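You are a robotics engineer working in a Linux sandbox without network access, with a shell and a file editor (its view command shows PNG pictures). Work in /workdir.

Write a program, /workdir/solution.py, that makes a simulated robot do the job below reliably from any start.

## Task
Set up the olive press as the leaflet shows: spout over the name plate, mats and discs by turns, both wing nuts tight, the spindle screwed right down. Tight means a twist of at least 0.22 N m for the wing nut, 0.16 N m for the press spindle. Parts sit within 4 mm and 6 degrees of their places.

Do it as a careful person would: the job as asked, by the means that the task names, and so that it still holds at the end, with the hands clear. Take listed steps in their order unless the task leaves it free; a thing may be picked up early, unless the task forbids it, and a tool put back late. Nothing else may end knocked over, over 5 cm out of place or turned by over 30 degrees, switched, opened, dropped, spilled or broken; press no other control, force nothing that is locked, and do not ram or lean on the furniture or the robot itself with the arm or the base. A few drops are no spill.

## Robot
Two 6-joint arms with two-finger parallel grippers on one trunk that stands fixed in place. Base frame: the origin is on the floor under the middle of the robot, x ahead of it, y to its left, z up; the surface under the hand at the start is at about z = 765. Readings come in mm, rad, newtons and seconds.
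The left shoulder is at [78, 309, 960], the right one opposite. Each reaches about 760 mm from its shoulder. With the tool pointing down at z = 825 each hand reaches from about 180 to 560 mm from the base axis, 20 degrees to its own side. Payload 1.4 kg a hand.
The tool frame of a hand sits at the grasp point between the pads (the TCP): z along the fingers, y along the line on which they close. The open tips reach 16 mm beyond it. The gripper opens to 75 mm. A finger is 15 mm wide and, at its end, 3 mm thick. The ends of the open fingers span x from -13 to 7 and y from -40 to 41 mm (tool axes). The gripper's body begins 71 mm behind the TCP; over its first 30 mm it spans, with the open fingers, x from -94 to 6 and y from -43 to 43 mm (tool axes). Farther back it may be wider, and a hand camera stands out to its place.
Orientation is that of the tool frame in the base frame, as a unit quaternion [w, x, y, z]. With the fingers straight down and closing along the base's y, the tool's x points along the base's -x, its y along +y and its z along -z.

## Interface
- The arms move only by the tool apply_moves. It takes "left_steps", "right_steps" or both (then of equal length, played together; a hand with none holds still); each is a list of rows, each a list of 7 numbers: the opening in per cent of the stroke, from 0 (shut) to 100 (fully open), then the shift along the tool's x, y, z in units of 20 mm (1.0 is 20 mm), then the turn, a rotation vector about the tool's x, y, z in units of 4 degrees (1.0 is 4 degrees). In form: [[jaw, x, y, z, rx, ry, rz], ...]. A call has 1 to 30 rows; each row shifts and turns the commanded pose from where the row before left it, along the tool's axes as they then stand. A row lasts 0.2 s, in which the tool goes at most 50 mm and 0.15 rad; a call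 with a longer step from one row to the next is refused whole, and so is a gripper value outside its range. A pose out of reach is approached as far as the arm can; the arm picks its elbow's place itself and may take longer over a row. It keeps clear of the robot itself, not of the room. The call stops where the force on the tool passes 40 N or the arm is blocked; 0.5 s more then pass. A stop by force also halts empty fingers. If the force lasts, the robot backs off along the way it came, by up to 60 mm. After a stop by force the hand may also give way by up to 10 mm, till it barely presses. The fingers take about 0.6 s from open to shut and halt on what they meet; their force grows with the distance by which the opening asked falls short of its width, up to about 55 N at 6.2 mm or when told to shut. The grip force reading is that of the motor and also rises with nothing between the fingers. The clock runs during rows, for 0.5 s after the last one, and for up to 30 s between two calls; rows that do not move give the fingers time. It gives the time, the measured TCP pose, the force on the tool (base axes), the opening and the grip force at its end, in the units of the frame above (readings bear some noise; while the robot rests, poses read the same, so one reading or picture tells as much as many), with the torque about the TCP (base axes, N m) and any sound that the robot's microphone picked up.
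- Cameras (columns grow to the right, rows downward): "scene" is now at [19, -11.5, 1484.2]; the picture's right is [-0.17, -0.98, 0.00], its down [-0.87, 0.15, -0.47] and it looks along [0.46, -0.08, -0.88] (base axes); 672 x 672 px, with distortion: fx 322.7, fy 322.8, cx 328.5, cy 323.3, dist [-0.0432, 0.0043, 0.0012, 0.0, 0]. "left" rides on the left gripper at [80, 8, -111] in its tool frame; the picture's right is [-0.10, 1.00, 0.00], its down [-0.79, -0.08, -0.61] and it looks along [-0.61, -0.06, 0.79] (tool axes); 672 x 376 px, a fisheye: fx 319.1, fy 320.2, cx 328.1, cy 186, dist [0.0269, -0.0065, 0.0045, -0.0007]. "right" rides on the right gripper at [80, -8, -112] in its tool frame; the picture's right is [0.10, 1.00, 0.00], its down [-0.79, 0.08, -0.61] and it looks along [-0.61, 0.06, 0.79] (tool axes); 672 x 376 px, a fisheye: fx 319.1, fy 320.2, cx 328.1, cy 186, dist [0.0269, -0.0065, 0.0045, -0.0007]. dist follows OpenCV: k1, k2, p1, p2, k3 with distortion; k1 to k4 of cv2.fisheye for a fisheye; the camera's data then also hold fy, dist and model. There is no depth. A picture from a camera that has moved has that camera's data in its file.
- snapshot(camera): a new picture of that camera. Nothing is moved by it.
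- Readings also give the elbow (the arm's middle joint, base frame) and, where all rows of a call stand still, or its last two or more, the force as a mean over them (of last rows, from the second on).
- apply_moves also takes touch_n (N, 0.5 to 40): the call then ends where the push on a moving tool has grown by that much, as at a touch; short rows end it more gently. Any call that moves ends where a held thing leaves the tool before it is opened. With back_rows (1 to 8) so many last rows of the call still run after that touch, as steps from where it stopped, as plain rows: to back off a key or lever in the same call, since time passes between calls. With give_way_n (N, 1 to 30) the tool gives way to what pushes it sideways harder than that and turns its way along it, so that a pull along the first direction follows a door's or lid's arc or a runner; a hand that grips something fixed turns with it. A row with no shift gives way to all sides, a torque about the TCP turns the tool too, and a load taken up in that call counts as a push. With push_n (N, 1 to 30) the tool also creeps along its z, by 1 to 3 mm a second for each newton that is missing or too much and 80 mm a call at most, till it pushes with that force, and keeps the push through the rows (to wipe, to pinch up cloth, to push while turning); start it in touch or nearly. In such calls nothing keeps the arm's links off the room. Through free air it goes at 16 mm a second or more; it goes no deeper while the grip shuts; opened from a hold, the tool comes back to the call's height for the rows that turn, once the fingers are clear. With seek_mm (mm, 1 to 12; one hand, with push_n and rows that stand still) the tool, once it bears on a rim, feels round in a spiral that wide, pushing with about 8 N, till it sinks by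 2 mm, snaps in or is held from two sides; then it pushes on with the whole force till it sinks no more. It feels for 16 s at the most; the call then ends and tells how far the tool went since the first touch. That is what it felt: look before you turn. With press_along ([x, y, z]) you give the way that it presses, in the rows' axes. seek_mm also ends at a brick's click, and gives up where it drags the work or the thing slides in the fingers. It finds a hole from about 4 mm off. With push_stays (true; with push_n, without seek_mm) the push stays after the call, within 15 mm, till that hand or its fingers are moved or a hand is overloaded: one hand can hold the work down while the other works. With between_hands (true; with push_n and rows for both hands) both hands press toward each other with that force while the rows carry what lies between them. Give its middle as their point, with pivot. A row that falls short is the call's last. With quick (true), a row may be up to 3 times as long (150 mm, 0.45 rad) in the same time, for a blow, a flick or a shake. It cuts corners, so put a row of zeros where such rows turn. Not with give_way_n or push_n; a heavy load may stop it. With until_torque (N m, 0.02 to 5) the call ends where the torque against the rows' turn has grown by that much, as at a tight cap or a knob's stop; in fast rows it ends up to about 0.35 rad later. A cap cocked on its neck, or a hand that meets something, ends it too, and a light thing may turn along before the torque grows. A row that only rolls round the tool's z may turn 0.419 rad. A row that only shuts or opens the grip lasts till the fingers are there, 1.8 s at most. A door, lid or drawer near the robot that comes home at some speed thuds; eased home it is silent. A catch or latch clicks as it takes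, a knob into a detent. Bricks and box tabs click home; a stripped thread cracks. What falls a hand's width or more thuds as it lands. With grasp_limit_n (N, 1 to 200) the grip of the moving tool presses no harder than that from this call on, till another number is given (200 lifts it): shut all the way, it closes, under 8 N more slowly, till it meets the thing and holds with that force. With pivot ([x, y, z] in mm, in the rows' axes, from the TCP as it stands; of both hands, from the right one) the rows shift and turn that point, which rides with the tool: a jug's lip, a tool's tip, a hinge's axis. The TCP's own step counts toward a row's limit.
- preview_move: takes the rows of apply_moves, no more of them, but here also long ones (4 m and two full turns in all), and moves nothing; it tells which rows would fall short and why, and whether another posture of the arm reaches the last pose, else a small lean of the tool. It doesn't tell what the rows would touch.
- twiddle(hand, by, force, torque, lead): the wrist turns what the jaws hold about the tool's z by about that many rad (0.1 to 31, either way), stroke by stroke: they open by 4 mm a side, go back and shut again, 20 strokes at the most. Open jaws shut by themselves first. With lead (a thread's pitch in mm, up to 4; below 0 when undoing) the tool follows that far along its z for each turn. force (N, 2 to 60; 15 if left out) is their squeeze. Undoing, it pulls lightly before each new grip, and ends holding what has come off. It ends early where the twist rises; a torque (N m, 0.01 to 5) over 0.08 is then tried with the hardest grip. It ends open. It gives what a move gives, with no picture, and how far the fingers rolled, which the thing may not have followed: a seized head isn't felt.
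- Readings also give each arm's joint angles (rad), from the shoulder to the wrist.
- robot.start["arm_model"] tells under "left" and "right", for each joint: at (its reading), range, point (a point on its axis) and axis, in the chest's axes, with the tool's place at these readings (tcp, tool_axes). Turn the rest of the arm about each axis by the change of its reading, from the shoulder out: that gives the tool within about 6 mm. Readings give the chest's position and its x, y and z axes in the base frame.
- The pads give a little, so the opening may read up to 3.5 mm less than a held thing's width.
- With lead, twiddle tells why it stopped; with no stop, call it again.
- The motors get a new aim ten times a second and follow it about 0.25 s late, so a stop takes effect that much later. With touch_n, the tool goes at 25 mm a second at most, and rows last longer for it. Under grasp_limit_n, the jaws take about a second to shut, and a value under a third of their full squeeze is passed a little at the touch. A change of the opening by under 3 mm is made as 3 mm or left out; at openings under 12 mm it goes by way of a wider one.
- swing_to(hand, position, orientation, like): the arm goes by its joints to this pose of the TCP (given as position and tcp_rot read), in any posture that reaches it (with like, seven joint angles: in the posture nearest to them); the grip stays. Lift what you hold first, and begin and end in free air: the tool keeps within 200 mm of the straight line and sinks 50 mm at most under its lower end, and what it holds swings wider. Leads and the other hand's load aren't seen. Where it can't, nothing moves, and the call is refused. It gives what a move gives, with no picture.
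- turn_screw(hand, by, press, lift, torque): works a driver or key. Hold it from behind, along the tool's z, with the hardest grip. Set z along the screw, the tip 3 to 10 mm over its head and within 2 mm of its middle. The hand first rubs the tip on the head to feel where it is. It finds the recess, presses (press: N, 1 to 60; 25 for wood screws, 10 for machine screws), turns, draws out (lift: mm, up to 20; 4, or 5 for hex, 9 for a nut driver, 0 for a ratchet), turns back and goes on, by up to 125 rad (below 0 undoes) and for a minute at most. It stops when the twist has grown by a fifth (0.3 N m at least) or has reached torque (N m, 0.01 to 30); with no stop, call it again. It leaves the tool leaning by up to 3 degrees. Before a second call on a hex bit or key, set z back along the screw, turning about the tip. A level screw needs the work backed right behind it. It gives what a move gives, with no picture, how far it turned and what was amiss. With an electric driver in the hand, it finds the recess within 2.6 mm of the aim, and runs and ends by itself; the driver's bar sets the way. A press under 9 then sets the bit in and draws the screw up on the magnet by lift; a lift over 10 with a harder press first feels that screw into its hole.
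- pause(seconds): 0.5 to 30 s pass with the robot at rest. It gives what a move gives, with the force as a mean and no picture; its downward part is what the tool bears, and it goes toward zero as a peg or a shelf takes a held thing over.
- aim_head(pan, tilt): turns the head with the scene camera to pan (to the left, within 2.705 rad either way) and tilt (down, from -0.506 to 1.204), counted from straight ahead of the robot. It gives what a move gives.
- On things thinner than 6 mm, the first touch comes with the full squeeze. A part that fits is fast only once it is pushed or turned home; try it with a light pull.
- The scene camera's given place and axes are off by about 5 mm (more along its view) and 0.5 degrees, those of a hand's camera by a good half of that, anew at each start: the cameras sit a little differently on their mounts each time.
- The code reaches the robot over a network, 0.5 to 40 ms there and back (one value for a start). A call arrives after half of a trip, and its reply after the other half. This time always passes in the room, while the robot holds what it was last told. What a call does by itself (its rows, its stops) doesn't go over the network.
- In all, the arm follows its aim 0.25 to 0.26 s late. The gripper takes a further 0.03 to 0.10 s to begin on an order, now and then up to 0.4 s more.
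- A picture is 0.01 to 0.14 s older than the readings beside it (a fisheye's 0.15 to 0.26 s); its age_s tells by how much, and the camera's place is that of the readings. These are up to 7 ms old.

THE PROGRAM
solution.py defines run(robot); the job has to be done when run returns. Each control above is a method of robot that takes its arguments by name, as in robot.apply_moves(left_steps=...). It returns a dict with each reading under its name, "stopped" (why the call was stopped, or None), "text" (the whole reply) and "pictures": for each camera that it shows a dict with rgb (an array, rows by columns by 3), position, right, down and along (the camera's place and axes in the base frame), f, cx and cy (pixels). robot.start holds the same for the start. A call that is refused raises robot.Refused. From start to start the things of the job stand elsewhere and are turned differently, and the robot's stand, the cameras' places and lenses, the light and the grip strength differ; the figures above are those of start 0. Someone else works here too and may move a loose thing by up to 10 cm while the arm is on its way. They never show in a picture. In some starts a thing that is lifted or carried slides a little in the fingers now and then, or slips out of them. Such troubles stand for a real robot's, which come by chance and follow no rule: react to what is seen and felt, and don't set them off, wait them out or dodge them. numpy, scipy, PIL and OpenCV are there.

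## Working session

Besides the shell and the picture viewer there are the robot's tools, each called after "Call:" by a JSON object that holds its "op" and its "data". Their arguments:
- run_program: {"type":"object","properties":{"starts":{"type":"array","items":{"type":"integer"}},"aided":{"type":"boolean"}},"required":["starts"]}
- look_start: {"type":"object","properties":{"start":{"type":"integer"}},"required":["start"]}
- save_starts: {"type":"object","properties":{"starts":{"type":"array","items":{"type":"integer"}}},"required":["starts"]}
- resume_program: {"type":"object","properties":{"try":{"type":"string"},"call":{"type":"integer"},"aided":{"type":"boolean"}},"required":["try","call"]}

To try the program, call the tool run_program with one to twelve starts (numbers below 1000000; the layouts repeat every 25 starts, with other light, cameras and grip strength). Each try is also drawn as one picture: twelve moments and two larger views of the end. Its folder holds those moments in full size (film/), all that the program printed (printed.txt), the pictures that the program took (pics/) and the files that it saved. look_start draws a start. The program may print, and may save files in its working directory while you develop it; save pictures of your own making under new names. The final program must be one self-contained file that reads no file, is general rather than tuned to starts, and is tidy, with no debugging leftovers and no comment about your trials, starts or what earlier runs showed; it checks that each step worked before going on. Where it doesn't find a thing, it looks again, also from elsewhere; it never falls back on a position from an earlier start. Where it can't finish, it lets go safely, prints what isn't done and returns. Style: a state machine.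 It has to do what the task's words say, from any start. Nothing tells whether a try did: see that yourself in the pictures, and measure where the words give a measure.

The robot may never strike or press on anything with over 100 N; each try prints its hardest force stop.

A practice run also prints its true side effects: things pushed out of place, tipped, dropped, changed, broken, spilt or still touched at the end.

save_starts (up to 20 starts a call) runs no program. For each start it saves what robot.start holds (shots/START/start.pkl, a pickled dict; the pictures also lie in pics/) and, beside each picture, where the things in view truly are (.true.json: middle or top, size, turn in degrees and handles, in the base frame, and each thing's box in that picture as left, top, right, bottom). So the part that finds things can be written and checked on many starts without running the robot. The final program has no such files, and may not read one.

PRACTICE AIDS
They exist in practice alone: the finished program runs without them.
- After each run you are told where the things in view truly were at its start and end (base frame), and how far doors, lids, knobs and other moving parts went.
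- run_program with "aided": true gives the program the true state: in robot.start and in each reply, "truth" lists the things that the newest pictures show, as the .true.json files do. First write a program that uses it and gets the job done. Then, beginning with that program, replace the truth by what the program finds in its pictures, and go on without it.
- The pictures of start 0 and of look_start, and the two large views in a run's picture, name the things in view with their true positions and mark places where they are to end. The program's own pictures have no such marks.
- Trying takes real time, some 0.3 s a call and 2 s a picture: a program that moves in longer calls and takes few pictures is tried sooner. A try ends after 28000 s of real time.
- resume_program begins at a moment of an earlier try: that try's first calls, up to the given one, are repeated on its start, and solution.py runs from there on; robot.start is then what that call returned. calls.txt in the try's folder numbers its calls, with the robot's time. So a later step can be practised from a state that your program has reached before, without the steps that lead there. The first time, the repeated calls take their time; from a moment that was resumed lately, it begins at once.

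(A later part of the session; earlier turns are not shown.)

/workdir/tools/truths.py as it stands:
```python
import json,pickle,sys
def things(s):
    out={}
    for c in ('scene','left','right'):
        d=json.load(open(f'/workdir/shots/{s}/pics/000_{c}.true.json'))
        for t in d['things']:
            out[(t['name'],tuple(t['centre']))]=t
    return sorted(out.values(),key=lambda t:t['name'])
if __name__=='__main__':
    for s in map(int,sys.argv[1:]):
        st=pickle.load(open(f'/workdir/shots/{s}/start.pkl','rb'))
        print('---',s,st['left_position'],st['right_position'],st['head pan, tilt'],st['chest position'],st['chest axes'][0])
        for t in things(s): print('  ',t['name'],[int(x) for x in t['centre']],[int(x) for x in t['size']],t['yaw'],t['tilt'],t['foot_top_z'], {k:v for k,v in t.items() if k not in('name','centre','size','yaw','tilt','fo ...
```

View /workdir/tmp/sc0.png

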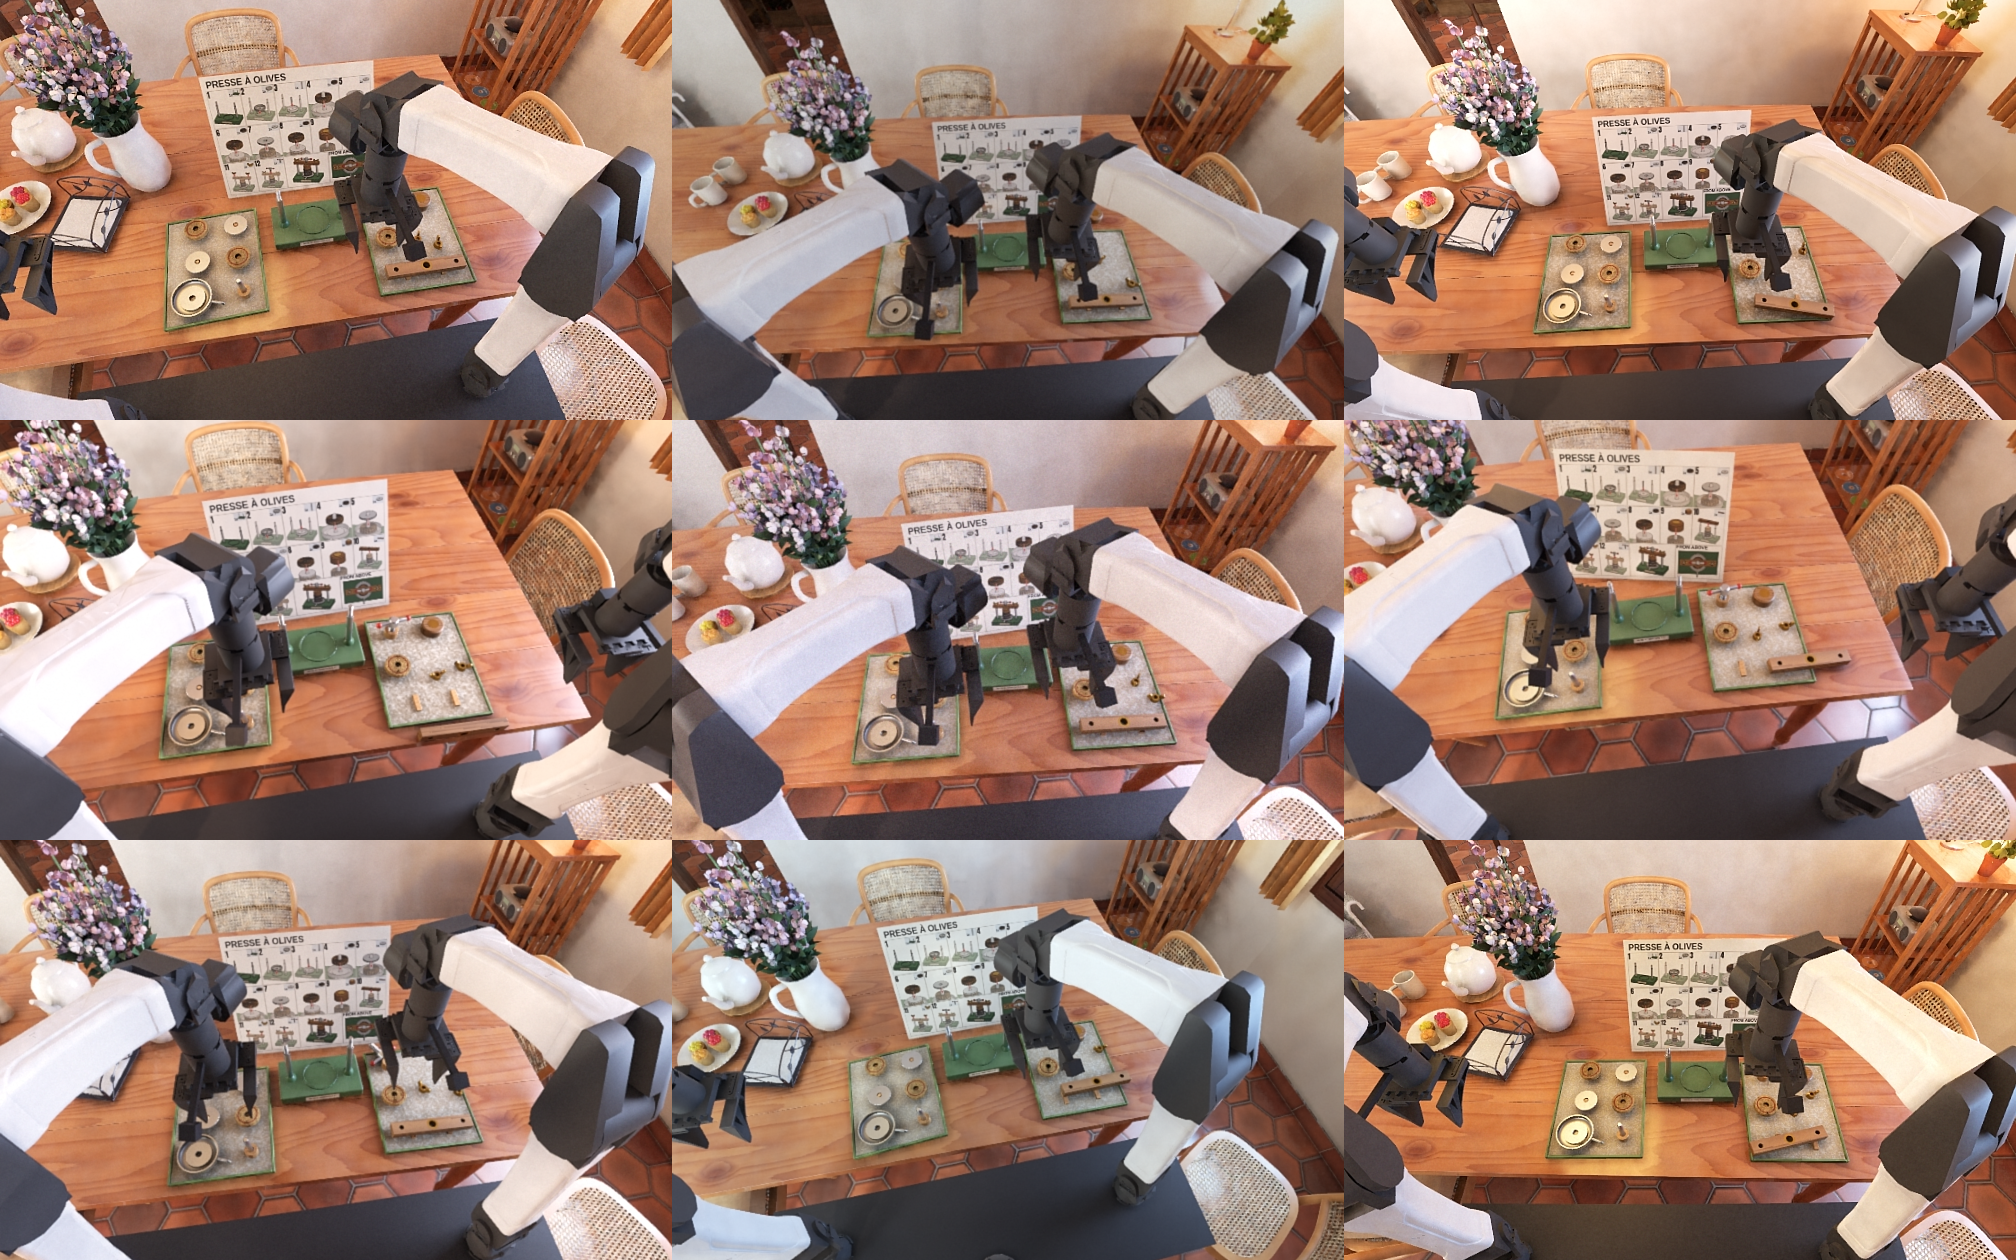

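```bash
cd /workdir; python3 -c "
import sys; sys.path.insert(0,'tools')
from truths import *
for nm in ['olive press base','cross beam','press spindle','pressing block','wing nut','oil pan','centre pin','filled olive mat','steel disc','press part tray','olive press leaflet']:
    print('==',nm)
    for s in range(25):
        print(s,' | '.join(f\"{[int(x) for x in t['centre']]} y{t['yaw']:.0f} t{t['tilt']} z{t['foot_top_z']}\" for t in things(s) if t['name']==nm))
print(set(t['name'] for s in range(25) for t in things(s)))
"
```

```text
== olive press base
0 [511, -60, 846] y-90 t0 z[765.0, 927.0]
1 [511, -60, 846] y-90 t0 z[765.0, 927.0]
2 [511, -60, 846] y-90 t0 z[765.0, 927.0]
3 [511, -60, 846] y-90 t0 z[765.0, 927.0]
4 [511, -60, 846] y-90 t0 z[765.0, 927.0]
5 [545, -6, 846] y-90 t0 z[765.0, 927.0]
6 [511, -60, 846] y-90 t0 z[765.0, 927.0]
7 [511, -60, 846] y-90 t0 z[765.0, 927.0]
8 [511, -60, 846] y-90 t0 z[765.0, 927.0]
9 [508, -62, 846] y-91 t0 z[765.0, 927.0]
10 [511, -60, 846] y-90 t0 z[765.0, 927.0]
11 [511, -60, 846] y-90 t0 z[765.0, 927.0]
12 [511, -60, 846] y-90 t0 z[765.0, 927.0]
13 [511, -60, 846] y-90 t0 z[765.0, 927.0]
14 [511, -60, 846] y-90 t0 z[765.0, 927.0]
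15 [511, -60, 846] y-90 t0 z[765.0, 927.0]
16 [552, -14, 846] y-89 t0 z[765.0, 927.0]
17 [511, -60, 846] y-90 t0 z[765.0, 927.0]
18 [511, -60, 846] y-90 t0 z[765.0, 927.0]
19 [511, -60, 846] y-90 t0 z[765.0, 927.0]
20 [511, -60, 846] y-90 t0 z[765.0, 927.0]
21 [511, -60, 846] y-90 t0 z[765.0, 927.0]
22 [511, -60, 846] y-90 t0 z[765.0, 927.0]
23 [511, -60, 846] y-90 t0 z[765.0, 927.0]
24 [511, -60, 846] y-90 t0 z[765.0, 927.0]
== cross beam
0 [330, -306, 791] y-91 t0 z[781.0, 801.0]
1 [330, -306, 791] y-91 t0 z[781.0, 801.0]
2 [313, -327, 791] y77 t0 z[781.0, 801.0]
3 [251, -340, 781] y-92 t90 z[765.0, 797.0]
4 [330, -306, 791] y-91 t0 z[781.0, 801.0]
5 [375, -367, 788] y92 t2 z[774.0, 803.0]
6 [330, -306, 791] y-91 t0 z[781.0, 801.0]
7 [350, -352, 790] y92 t5 z[778.0, 803.0]
8 [328, -279, 791] y103 t0 z[781.0, 801.0]
9 [286, -375, 788] y89 t0 z[778.0, 798.0]
10 [340, -330, 791] y-81 t0 z[781.0, 801.0]
11 [291, -375, 788] y99 t0 z[778.0, 798.0]
12 [262, -371, 782] y-88 t30 z[765.0, 798.0]
13 [290, -352, 788] y93 t0 z[778.0, 798.0]
14 [330, -306, 791] y-91 t0 z[781.0, 801.0]
15 [350, -291, 791] y98 t0 z[781.0, 801.0]
16 [340, -275, 789] y75 t6 z[775.0, 803.0]
17 [330, -306, 791] y-91 t0 z[781.0, 801.0]
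18 [307, -378, 790] y100 t2 z[776.0, 804.0]
19 [321, -240, 790] y-101 t2 z[776.0, 805.0]
20 [293, -290, 787] y-93 t12 z[773.0, 801.0]
21 [297, -358, 790] y64 t6 z[774.0, 805.0]
22 [330, -306, 791] y-91 t0 z[781.0, 801.0]
23 [348, -403, 789] y-83 t2 z[775.0, 803.0]
24 [299, -332, 790] y-76 t6 z[776.0, 804.0]
== press spindle
0 [571, -277, 786] y-128 t92 z[767.0, 804.0]
1 [531, -250, 803] y-81 t0 z[773.0, 834.0]
2 [531, -250, 803] y-81 t0 z[773.0, 834.0]
3 [531, -250, 803] y-81 t0 z[773.0, 834.0]
4 [564, -261, 785] y-5 t90 z[773.0, 797.0]
5 [581, -200, 803] y-81 t0 z[773.0, 834.0]
6 [577, -231, 786] y-59 t92 z[767.0, 805.0]
7 [531, -250, 803] y-81 t0 z[773.0, 834.0]
8 [531, -250, 803] y-81 t0 z[773.0, 834.0]
9 [531, -250, 803] y-81 t0 z[773.0, 834.0]
10 [531, -250, 803] y-81 t0 z[773.0, 834.0]
11 [531, -250, 803] y-81 t0 z[773.0, 834.0]
12 [531, -250, 803] y-81 t0 z[773.0, 834.0]
13 [557, -225, 803] y25 t0 z[773.0, 834.0]
14 [570, -215, 786] y-54 t91 z[773.0, 798.0]
15 [556, -254, 803] y45 t0 z[773.0, 834.0]
16 [581, -200, 803] y-81 t0 z[773.0, 834.0]
17 [556, -231, 785] y-167 t90 z[773.0, 797.0]
18 [548, -224, 803] y127 t0 z[773.0, 834.0]
19 [531, -250, 803] y-81 t0 z[773.0, 834.0]
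20 [567, -201, 786] y-55 t92 z[773.0, 799.0]
21 [570, -219, 786] y-64 t92 z[769.0, 803.0]
22 [575, -219, 786] y-80 t92 z[773.0, 799.0]
23 [531, -250, 803] y-81 t0 z[773.0, 834.0]
24 [532, -225, 803] y-28 t0 z[773.0, 834.0]
== pressing block
0 [529, -357, 786] y-91 t0 z[773.0, 799.0]
1 [640, -352, 778] y-125 t0 z[765.0, 791.0]
2 [616, -320, 778] y-175 t0 z[765.0, 791.0]
3 [529, -357, 786] y-91 t0 z[773.0, 799.0]
4 [529, -357, 786] y-91 t0 z[773.0, 799.0]
5 [579, -307, 786] y-91 t0 z[773.0, 799.0]
6 [632, -361, 778] y-59 t0 z[765.0, 791.0]
7 [529, -357, 786] y-91 t0 z[773.0, 799.0]
8 [529, -357, 786] y-91 t0 z[773.0, 799.0]
9 [638, -355, 778] y172 t0 z[765.0, 791.0]
10 [529, -357, 786] y-91 t0 z[773.0, 799.0]
11 [636, -358, 778] y-30 t0 z[765.0, 791.0]
12 [529, -357, 786] y-91 t0 z[773.0, 799.0]
13 [546, -322, 786] y-163 t0 z[773.0, 799.0]
14 [628, -360, 778] y161 t0 z[765.0, 791.0]
15 [529, -357, 786] y-91 t0 z[773.0, 799.0]
16 [579, -307, 786] y-91 t0 z[773.0, 799.0]
17 [626, -346, 778] y173 t0 z[765.0, 791.0]
18 [607, -342, 778] y-148 t0 z[765.0, 791.0]
19 [613, -363, 778] y120 t0 z[765.0, 791.0]
20 [529, -357, 786] y-91 t0 z[773.0, 799.0]
21 [535, -347, 786] y68 t0 z[773.0, 799.0]
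22 [544, -335, 786] y2 t0 z[773.0, 799.0]
23 [632, -329, 778] y118 t0 z[765.0, 791.0]
24 [529, -357, 786] y-91 t0 z[773.0, 799.0]
== wing nut
0 [415, -316, 784] y-21 t0 z[773.0, 795.0] | [392, -364, 784] y168 t0 z[773.0, 795.0]
1 [465, -325, 784] y-70 t0 z[773.0, 795.0] | [383, -398, 784] y-127 t0 z[773.0, 795.0]
2 [389, -307, 784] y91 t0 z[773.0, 795.0] | [485, -406, 784] y167 t0 z[773.0, 795.0]
3 [392, -327, 784] y99 t0 z[773.0, 795.0] | [406, -395, 784] y-112 t0 z[773.0, 795.0]
4 [445, -375, 784] y144 t0 z[773.0, 795.0] | [395, -408, 785] y77 t6 z[772.0, 798.0]
5 [465, -266, 784] y-21 t0 z[773.0, 795.0] | [485, -343, 784] y92 t0 z[773.0, 795.0]
6 [443, -323, 784] y30 t0 z[773.0, 795.0] | [422, -412, 784] y166 t0 z[773.0, 795.0]
7 [424, -294, 784] y4 t0 z[773.0, 795.0] | [464, -409, 784] y-90 t2 z[772.0, 796.0]
8 [415, -316, 784] y-21 t0 z[773.0, 795.0] | [467, -372, 784] y108 t0 z[773.0, 795.0]
9 [412, -327, 784] y35 t0 z[773.0, 795.0] | [415, -397, 784] y-134 t0 z[773.0, 795.0]
10 [415, -316, 784] y-21 t0 z[773.0, 795.0] | [419, -397, 784] y-126 t0 z[773.0, 795.0]
11 [392, -331, 784] y173 t0 z[773.0, 795.0] | [381, -446, 776] y-4 t0 z[765.0, 787.0]
12 [478, -301, 784] y-170 t0 z[773.0, 795.0] | [378, -360, 784] y169 t0 z[773.0, 795.0]
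13 [437, -316, 784] y144 t0 z[773.0, 795.0] | [369, -331, 784] y143 t0 z[773.0, 795.0]
14 [391, -316, 784] y151 t0 z[773.0, 795.0] | [406, -408, 785] y-86 t5 z[772.0, 798.0]
15 [415, -316, 784] y-21 t0 z[773.0, 795.0] | [429, -402, 784] y-41 t0 z[773.0, 795.0]
16 [492, -263, 784] y58 t0 z[773.0, 795.0] | [478, -326, 784] y9 t0 z[773.0, 795.0]
17 [399, -311, 784] y95 t0 z[773.0, 795.0] | [450, -358, 784] y7 t0 z[773.0, 795.0]
18 [383, -319, 784] y-75 t0 z[773.0, 795.0] | [383, -405, 784] y115 t0 z[773.0, 795.0]
19 [459, -328, 784] y-162 t0 z[773.0, 795.0] | [383, -385, 784] y89 t0 z[773.0, 795.0]
20 [494, -264, 784] y-126 t0 z[773.0, 795.0] | [466, -382, 784] y-55 t0 z[773.0, 795.0]
21 [413, -302, 784] y29 t0 z[773.0, 795.0] | [446, -386, 784] y43 t0 z[773.0, 795.0]
22 [407, -340, 784] y-49 t0 z[773.0, 795.0] | [467, -372, 784] y1 t0 z[773.0, 795.0]
23 [477, -324, 784] y104 t0 z[773.0, 795.0] | [414, -407, 784] y-80 t1 z[773.0, 796.0]
24 [419, -343, 784] y-168 t0 z[773.0, 795.0] | [440, -411, 784] y-24 t0 z[773.0, 795.0]
== oil pan
0 [345, 235, 783] y-18 t0 z[773.0, 794.0]
1 [333, 232, 783] y-20 t0 z[773.0, 794.0]
2 [344, 237, 783] y-19 t0 z[773.0, 794.0]
3 [349, 230, 783] y-21 t0 z[773.0, 794.0]
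4 [347, 224, 783] y-20 t0 z[773.0, 794.0]
5 [381, 277, 783] y-20 t0 z[773.0, 794.0]
6 [332, 228, 783] y-20 t0 z[773.0, 794.0]
7 [338, 224, 783] y-16 t0 z[773.0, 794.0]
8 [350, 234, 783] y-20 t0 z[773.0, 794.0]
9 [338, 225, 783] y-20 t0 z[773.0, 794.0]
10 [336, 235, 783] y-24 t0 z[773.0, 794.0]
11 [329, 234, 783] y-22 t0 z[773.0, 794.0]
12 [336, 237, 783] y-18 t0 z[773.0, 794.0]
13 [335, 239, 783] y-19 t0 z[773.0, 794.0]
14 [339, 231, 783] y-18 t0 z[773.0, 794.0]
15 [341, 227, 783] y-19 t0 z[773.0, 794.0]
16 [358, 249, 784] y-98 t0 z[773.0, 794.0]
17 [338, 232, 783] y-22 t0 z[773.0, 794.0]
18 [339, 225, 783] y-18 t0 z[773.0, 794.0]
19 [322, 231, 783] y-88 t0 z[773.0, 794.0]
20 [344, 241, 783] y-23 t0 z[773.0, 794.0]
21 [326, 273, 783] y-158 t0 z[773.0, 794.0]
22 [349, 230, 783] y-21 t0 z[773.0, 794.0]
23 [338, 238, 783] y-17 t0 z[773.0, 794.0]
24 [333, 230, 783] y-19 t0 z[773.0, 794.0]
== centre pin
0 [346, 129, 809] y-88 t0 z[773.0, 845.0]
1 [330, 126, 809] y-90 t0 z[773.0, 845.0]
2 [343, 131, 809] y-89 t0 z[773.0, 845.0]
3 [345, 124, 809] y-91 t0 z[773.0, 845.0]
4 [345, 118, 809] y-90 t0 z[773.0, 845.0]
5 [380, 171, 809] y-90 t0 z[773.0, 845.0]
6 [330, 122, 809] y-90 t0 z[773.0, 845.0]
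7 [343, 118, 809] y-86 t0 z[773.0, 845.0]
8 [348, 128, 809] y-90 t0 z[773.0, 845.0]
9 [337, 119, 809] y-90 t0 z[773.0, 845.0]
10 [327, 129, 809] y-94 t0 z[773.0, 845.0]
11 [323, 128, 809] y-92 t0 z[773.0, 845.0]
12 [338, 131, 809] y-88 t0 z[773.0, 845.0]
13 [336, 133, 809] y-89 t0 z[773.0, 845.0]
14 [341, 125, 809] y-88 t0 z[773.0, 845.0]
15 [340, 121, 809] y-89 t0 z[773.0, 845.0]
16 [378, 175, 809] y-91 t0 z[773.0, 845.0]
17 [333, 126, 809] y-92 t0 z[773.0, 845.0]
18 [340, 119, 809] y-88 t0 z[773.0, 845.0]
19 [332, 131, 809] y-95 t0 z[773.0, 845.0]
20 [336, 136, 809] y-93 t0 z[773.0, 845.0]
21 [331, 129, 809] y-92 t0 z[773.0, 845.0]
22 [345, 124, 809] y-91 t0 z[773.0, 845.0]
23 [341, 132, 809] y-87 t0 z[773.0, 845.0]
24 [333, 123, 809] y-89 t0 z[773.0, 845.0]
== filled olive mat
0 [436, 136, 791] y-88 t0 z[785.0, 798.0] | [538, 240, 791] y-88 t0 z[785.0, 798.0] | [426, -238, 791] y-91 t0 z[785.0, 798.0]
1 [420, 130, 791] y-90 t0 z[785.0, 798.0] | [526, 229, 791] y-90 t0 z[785.0, 798.0] | [426, -238, 791] y-91 t0 z[785.0, 798.0]
2 [433, 137, 791] y-89 t0 z[785.0, 798.0] | [537, 238, 791] y-89 t0 z[785.0, 798.0] | [426, -238, 791] y-91 t0 z[785.0, 798.0]
3 [435, 127, 791] y-91 t0 z[785.0, 798.0] | [542, 225, 791] y-91 t0 z[785.0, 798.0] | [426, -238, 791] y-91 t0 z[785.0, 798.0]
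4 [435, 124, 791] y-90 t0 z[785.0, 798.0] | [540, 224, 791] y-90 t0 z[785.0, 798.0] | [426, -238, 791] y-91 t0 z[785.0, 798.0]
5 [470, 176, 791] y-90 t0 z[785.0, 798.0] | [575, 276, 791] y-90 t0 z[785.0, 798.0] | [476, -188, 791] y-91 t0 z[785.0, 798.0]
6 [420, 127, 791] y-90 t0 z[785.0, 798.0] | [525, 228, 791] y-90 t0 z[785.0, 798.0] | [426, -238, 791] y-91 t0 z[785.0, 798.0]
7 [432, 129, 791] y-86 t0 z[785.0, 798.0] | [530, 236, 791] y-86 t0 z[785.0, 798.0] | [426, -238, 791] y-91 t0 z[785.0, 798.0]
8 [438, 133, 791] y-90 t0 z[785.0, 798.0] | [543, 233, 791] y-90 t0 z[785.0, 798.0] | [426, -238, 791] y-91 t0 z[785.0, 798.0]
9 [427, 125, 791] y-90 t0 z[785.0, 798.0] | [531, 226, 791] y-90 t0 z[785.0, 798.0] | [426, -238, 791] y-91 t0 z[785.0, 798.0]
10 [417, 128, 791] y-94 t0 z[785.0, 798.0] | [529, 221, 791] y-94 t0 z[785.0, 798.0] | [426, -238, 791] y-91 t0 z[785.0, 798.0]
11 [413, 130, 791] y-92 t0 z[785.0, 798.0] | [522, 226, 791] y-92 t0 z[785.0, 798.0] | [426, -238, 791] y-91 t0 z[785.0, 798.0]
12 [428, 140, 791] y-88 t0 z[785.0, 798.0] | [529, 243, 791] y-88 t0 z[785.0, 798.0] | [426, -238, 791] y-91 t0 z[785.0, 798.0]
13 [425, 140, 791] y-89 t0 z[785.0, 798.0] | [528, 242, 791] y-89 t0 z[785.0, 798.0] | [426, -238, 791] y-91 t0 z[785.0, 798.0]
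14 [430, 133, 791] y-88 t0 z[785.0, 798.0] | [532, 237, 791] y-88 t0 z[785.0, 798.0] | [426, -238, 791] y-91 t0 z[785.0, 798.0]
15 [430, 127, 791] y-89 t0 z[785.0, 798.0] | [534, 228, 791] y-89 t0 z[785.0, 798.0] | [426, -238, 791] y-91 t0 z[785.0, 798.0]
16 [469, 177, 791] y-91 t0 z[785.0, 798.0] | [576, 275, 791] y-91 t0 z[785.0, 798.0] | [476, -188, 791] y-91 t0 z[785.0, 798.0]
17 [423, 128, 791] y-92 t0 z[785.0, 798.0] | [531, 225, 791] y-92 t0 z[785.0, 798.0] | [426, -238, 791] y-91 t0 z[785.0, 798.0]
18 [430, 127, 791] y-88 t0 z[785.0, 798.0] | [532, 230, 791] y-88 t0 z[785.0, 798.0] | [423, -239, 791] y-90 t0 z[785.0, 798.0]
19 [423, 129, 791] y-95 t0 z[785.0, 798.0] | [536, 219, 791] y-95 t0 z[785.0, 798.0] | [426, -238, 791] y-91 t0 z[785.0, 798.0]
20 [426, 135, 791] y-93 t0 z[785.0, 798.0] | [537, 229, 791] y-93 t0 z[785.0, 798.0] | [426, -238, 791] y-91 t0 z[785.0, 798.0]
21 [421, 131, 791] y-92 t0 z[785.0, 798.0] | [529, 228, 791] y-92 t0 z[785.0, 798.0] | [426, -238, 791] y-91 t0 z[785.0, 798.0]
22 [435, 127, 791] y-91 t0 z[785.0, 798.0] | [542, 225, 791] y-91 t0 z[785.0, 798.0] | [426, -238, 791] y-91 t0 z[785.0, 798.0]
23 [431, 141, 791] y-87 t0 z[785.0, 798.0] | [531, 246, 791] y-87 t0 z[785.0, 798.0] | [426, -238, 791] y-91 t0 z[785.0, 798.0]
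24 [423, 130, 791] y-89 t0 z[785.0, 798.0] | [526, 232, 791] y-89 t0 z[785.0, 798.0] | [426, -238, 791] y-91 t0 z[785.0, 798.0]
== steel disc
0 [536, 140, 787] y-88 t0 z[785.0, 790.0] | [443, 237, 787] y-88 t0 z[785.0, 790.0]
1 [520, 129, 787] y-90 t0 z[785.0, 790.0] | [431, 230, 787] y-90 t0 z[785.0, 790.0]
2 [533, 138, 787] y-89 t0 z[785.0, 790.0] | [442, 237, 787] y-89 t0 z[785.0, 790.0]
3 [535, 125, 787] y-91 t0 z[785.0, 790.0] | [447, 227, 787] y-91 t0 z[785.0, 790.0]
4 [535, 124, 787] y-90 t0 z[785.0, 790.0] | [445, 224, 787] y-90 t0 z[785.0, 790.0]
5 [570, 176, 787] y-90 t0 z[785.0, 790.0] | [480, 276, 787] y-90 t0 z[785.0, 790.0]
6 [520, 128, 787] y-90 t0 z[785.0, 790.0] | [430, 227, 787] y-90 t0 z[785.0, 790.0]
7 [532, 136, 787] y-86 t0 z[785.0, 790.0] | [436, 230, 787] y-86 t0 z[785.0, 790.0]
8 [538, 133, 787] y-90 t0 z[785.0, 790.0] | [448, 233, 787] y-90 t0 z[785.0, 790.0]
9 [527, 126, 787] y-90 t0 z[785.0, 790.0] | [436, 225, 787] y-90 t0 z[785.0, 790.0]
10 [517, 122, 787] y-94 t0 z[785.0, 790.0] | [434, 227, 787] y-94 t0 z[785.0, 790.0]
11 [513, 126, 787] y-92 t0 z[785.0, 790.0] | [427, 229, 787] y-92 t0 z[785.0, 790.0]
12 [528, 143, 787] y-88 t0 z[785.0, 790.0] | [434, 240, 787] y-88 t0 z[785.0, 790.0]
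13 [525, 142, 787] y-89 t0 z[785.0, 790.0] | [433, 240, 787] y-89 t0 z[785.0, 790.0]
14 [530, 137, 787] y-88 t0 z[785.0, 790.0] | [437, 234, 787] y-88 t0 z[785.0, 790.0]
15 [530, 128, 787] y-89 t0 z[785.0, 790.0] | [439, 227, 787] y-89 t0 z[785.0, 790.0]
16 [569, 175, 787] y-91 t0 z[785.0, 790.0] | [481, 277, 787] y-91 t0 z[785.0, 790.0]
17 [523, 125, 787] y-92 t0 z[785.0, 790.0] | [436, 228, 787] y-92 t0 z[785.0, 790.0]
18 [530, 130, 787] y-88 t0 z[785.0, 790.0] | [437, 227, 787] y-88 t0 z[785.0, 790.0]
19 [522, 120, 787] y-95 t0 z[785.0, 790.0] | [441, 227, 787] y-95 t0 z[785.0, 790.0]
20 [526, 129, 787] y-93 t0 z[785.0, 790.0] | [442, 234, 787] y-93 t0 z[785.0, 790.0]
21 [521, 128, 787] y-92 t0 z[785.0, 790.0] | [434, 231, 787] y-92 t0 z[785.0, 790.0]
22 [535, 125, 787] y-91 t0 z[785.0, 790.0] | [447, 227, 787] y-91 t0 z[785.0, 790.0]
23 [531, 146, 787] y-87 t0 z[785.0, 790.0] | [436, 242, 787] y-87 t0 z[785.0, 790.0]
24 [523, 132, 787] y-89 t0 z[785.0, 790.0] | [431, 230, 787] y-89 t0 z[785.0, 790.0]
== press part tray
0 [430, -308, 780] y-91 t0 z[765.0, 795.0] | [439, 202, 778] y-88 t0 z[765.0, 791.0]
1 [426, 195, 778] y-90 t0 z[765.0, 791.0] | [430, -308, 780] y-91 t0 z[765.0, 795.0]
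2 [430, -308, 780] y-91 t0 z[765.0, 795.0] | [438, 202, 778] y-89 t0 z[765.0, 791.0]
3 [441, 192, 778] y-91 t0 z[765.0, 791.0] | [430, -308, 780] y-91 t0 z[765.0, 795.0]
4 [430, -308, 780] y-91 t0 z[765.0, 795.0] | [440, 189, 778] y-90 t0 z[765.0, 791.0]
5 [475, 241, 778] y-90 t0 z[765.0, 791.0] | [480, -258, 780] y-91 t0 z[765.0, 795.0]
6 [430, -308, 780] y-91 t0 z[765.0, 795.0] | [425, 192, 778] y-90 t0 z[765.0, 791.0]
7 [430, -308, 780] y-91 t0 z[765.0, 795.0] | [433, 194, 778] y-86 t0 z[765.0, 791.0]
8 [430, -308, 780] y-91 t0 z[765.0, 795.0] | [443, 198, 778] y-90 t0 z[765.0, 791.0]
9 [430, -308, 780] y-91 t0 z[765.0, 795.0] | [431, 190, 778] y-90 t0 z[765.0, 791.0]
10 [430, -308, 780] y-91 t0 z[765.0, 795.0] | [427, 193, 778] y-94 t0 z[765.0, 791.0]
11 [430, -308, 780] y-91 t0 z[765.0, 795.0] | [421, 195, 778] y-92 t0 z[765.0, 791.0]
12 [430, 205, 778] y-88 t0 z[765.0, 791.0] | [430, -308, 780] y-91 t0 z[765.0, 795.0]
13 [430, -308, 780] y-91 t0 z[765.0, 795.0] | [429, 205, 778] y-89 t0 z[765.0, 791.0]
14 [430, -308, 780] y-91 t0 z[765.0, 795.0] | [433, 198, 778] y-88 t0 z[765.0, 791.0]
15 [430, -308, 780] y-91 t0 z[765.0, 795.0] | [434, 192, 778] y-89 t0 z[765.0, 791.0]
16 [480, -258, 780] y-91 t0 z[765.0, 795.0] | [475, 242, 778] y-91 t0 z[765.0, 791.0]
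17 [430, -308, 780] y-91 t0 z[765.0, 795.0] | [430, 193, 778] y-92 t0 z[765.0, 791.0]
18 [428, -309, 780] y-90 t0 z[765.0, 795.0] | [433, 192, 778] y-88 t0 z[765.0, 791.0]
19 [430, -308, 780] y-91 t0 z[765.0, 795.0] | [433, 193, 778] y-95 t0 z[765.0, 791.0]
20 [430, -308, 780] y-91 t0 z[765.0, 795.0] | [435, 200, 778] y-93 t0 z[765.0, 791.0]
21 [428, 196, 778] y-92 t0 z[765.0, 791.0] | [430, -308, 780] y-91 t0 z[765.0, 795.0]
22 [430, -308, 780] y-91 t0 z[765.0, 795.0] | [441, 192, 778] y-91 t0 z[765.0, 791.0]
23 [430, -308, 780] y-91 t0 z[765.0, 795.0] | [433, 206, 778] y-87 t0 z[765.0, 791.0]
24 [430, -308, 780] y-91 t0 z[765.0, 795.0] | [427, 195, 778] y-89 t0 z[765.0, 791.0]
== olive press leaflet
0 
1 
2 
3 
4 
5 
6 [721, -65, 898] y-91 t0 z[765.0, 1030.0]
7 
8 
9 
10 
11 
12 
13 
14 
15 
16 
17 
18 
19 
20 
21 
22 
23 
24 
{'steel disc', 'olive press leaflet', 'wire napkin holder', 'press spindle', 'cross beam', 'pressing block', 'centre pin', 'oil pan', 'wing nut', 'press part tray', 'olive press base', 'filled olive mat'}
```

View /workdir/tmp/sc1.png

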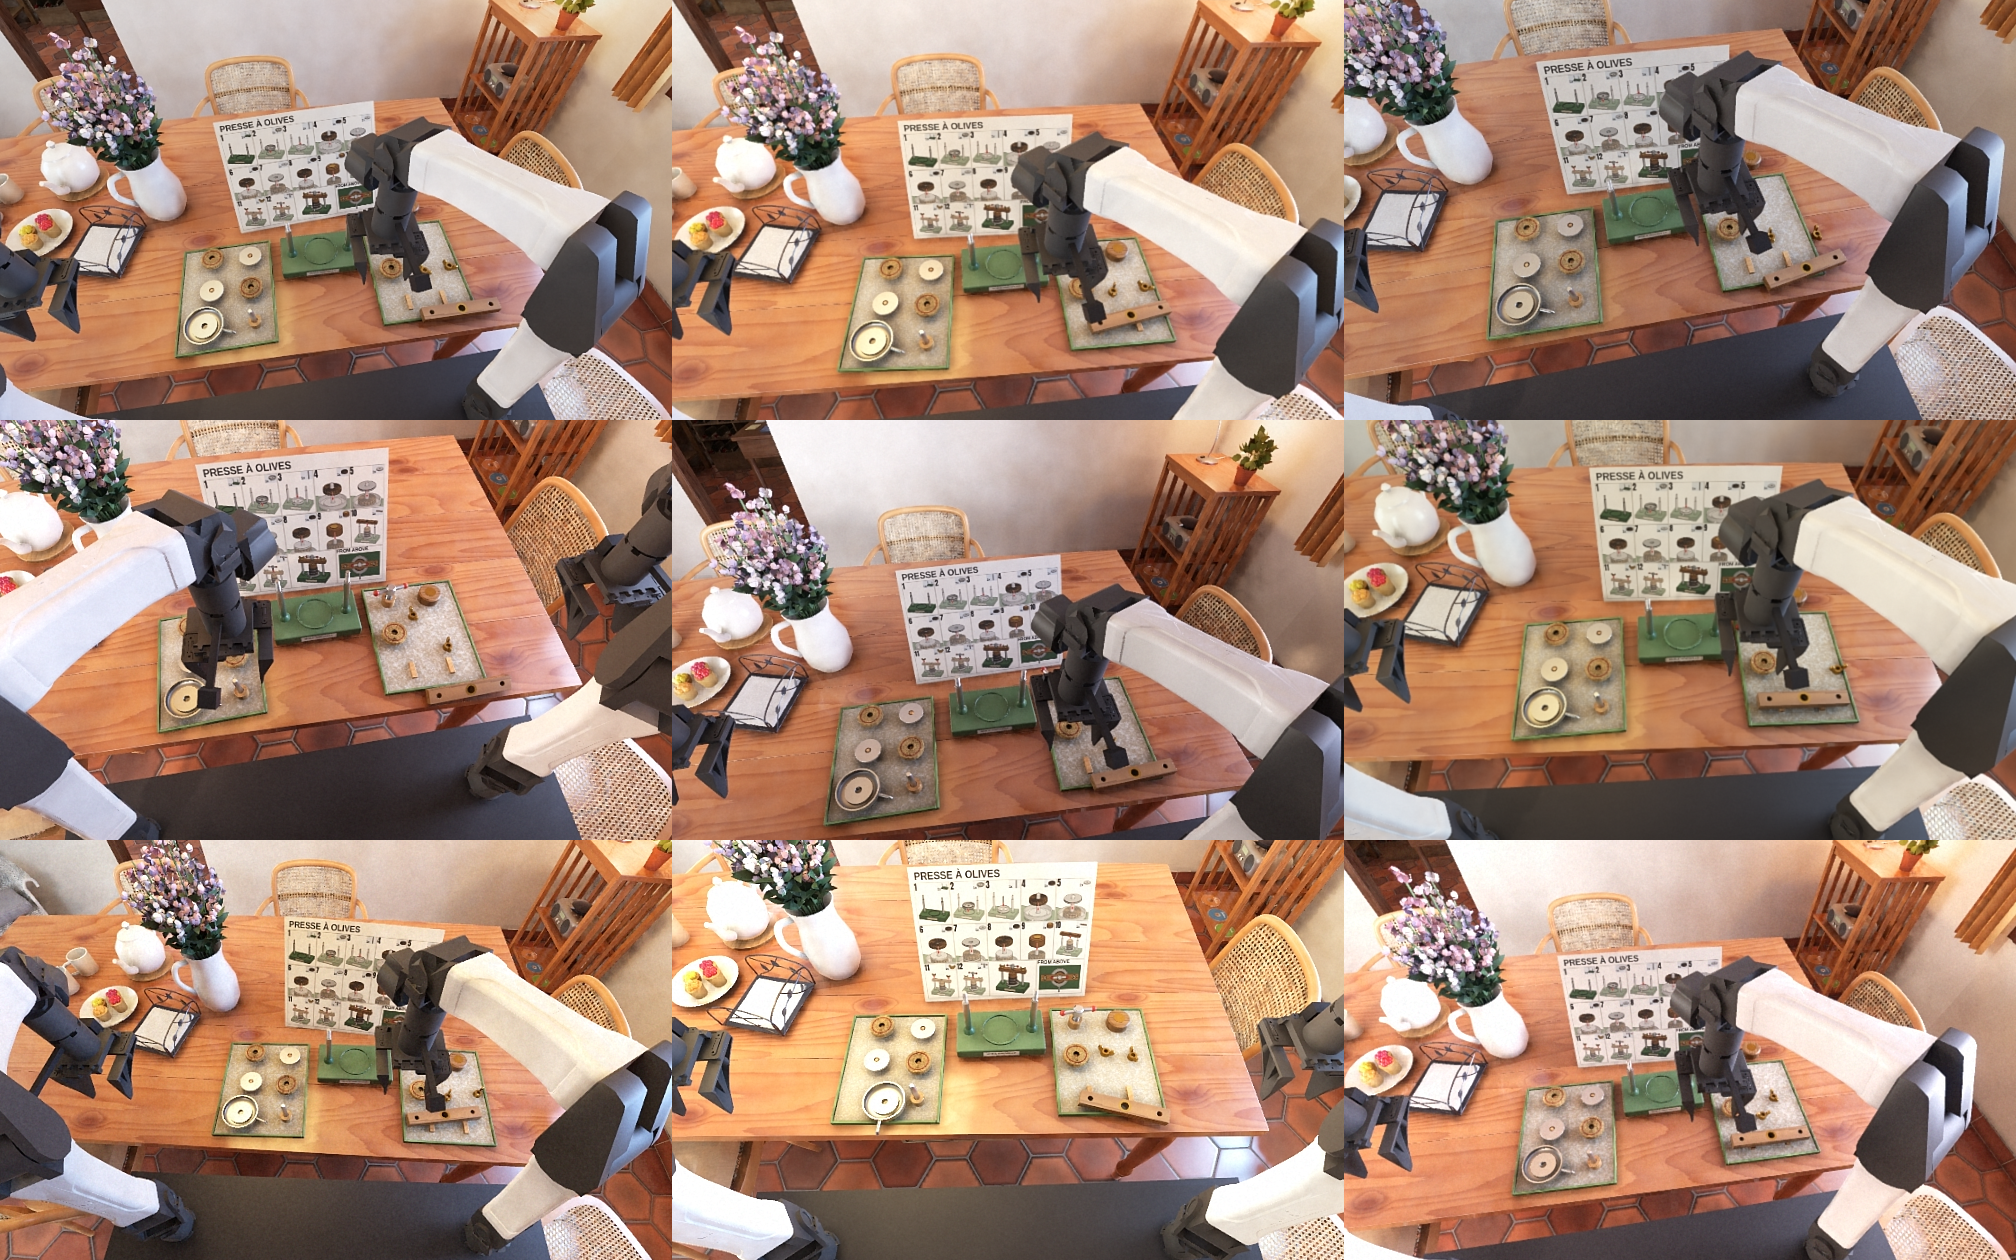

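View /workdir/tmp/sc2.png

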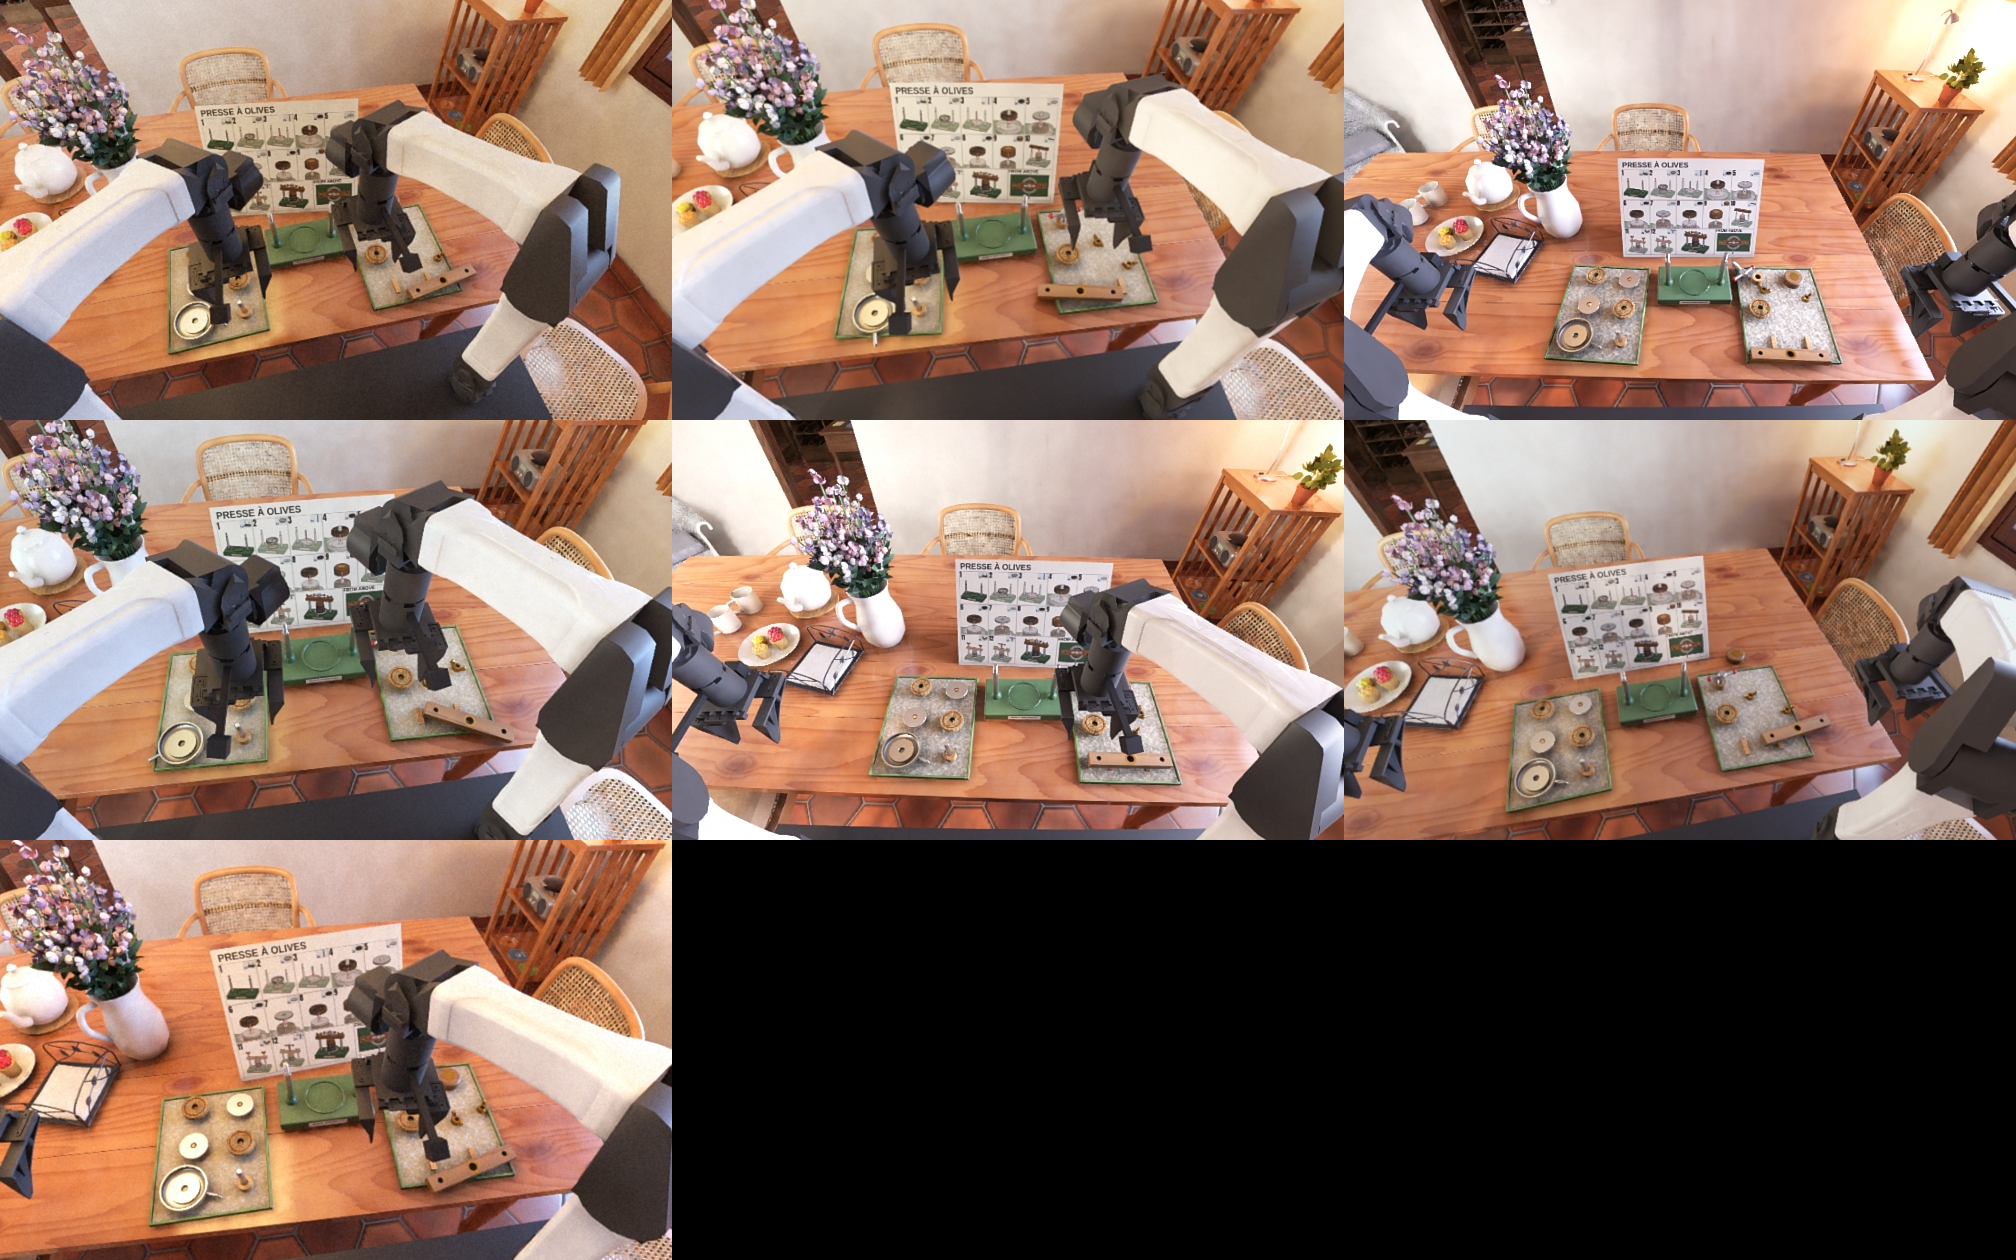

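Call:
{"op": "look_start", "data": {"start": 16}}

```text
clock: 0.0
left_position: [266.6, 460.9, 997.0]
left_tcp_rot: [-0.002, -0.002, 1.0, 0.011]
left_wrist_force: [0.9, 0.1, 0.8]
left_ft_torque: [-0.04, 0.02, 0.01]
left_opening: 74.9
left_gripper_force: 0.1
left_joint angles: [-0.56, 0.091, 0.0, 1.665, 1.379, 1.592, -0.557]
left_elbow: [97.0, 323.0, 1222.9]
right_position: [260.3, -470.8, 996.6]
right_tcp_rot: [0.003, 0.001, 1.0, -0.007]
right_wrist_force: [-0.2, 0.2, -0.6]
right_ft_torque: [0.04, 0.02, 0.01]
right_opening: 74.9
right_gripper_force: 0.2
right_joint angles: [-0.604, 0.087, 0.0, 1.667, 1.374, 1.58, -0.602]
right_elbow: [95.0, -324.1, 1223.0]
chest position: [0.0, -0.1, 960.2]
chest axes: [[1.0, -0.0004, 0.0], [0.0004, 1.0, 0.0], [0.0, 0.0, 1.0]]
head pan, tilt: [-0.03, 1.112]
pictures: runs/003_start16/pics/000_scene.png, runs/003_start16/pics/000_right.png, runs/003_start16/pics/000_left.png
```

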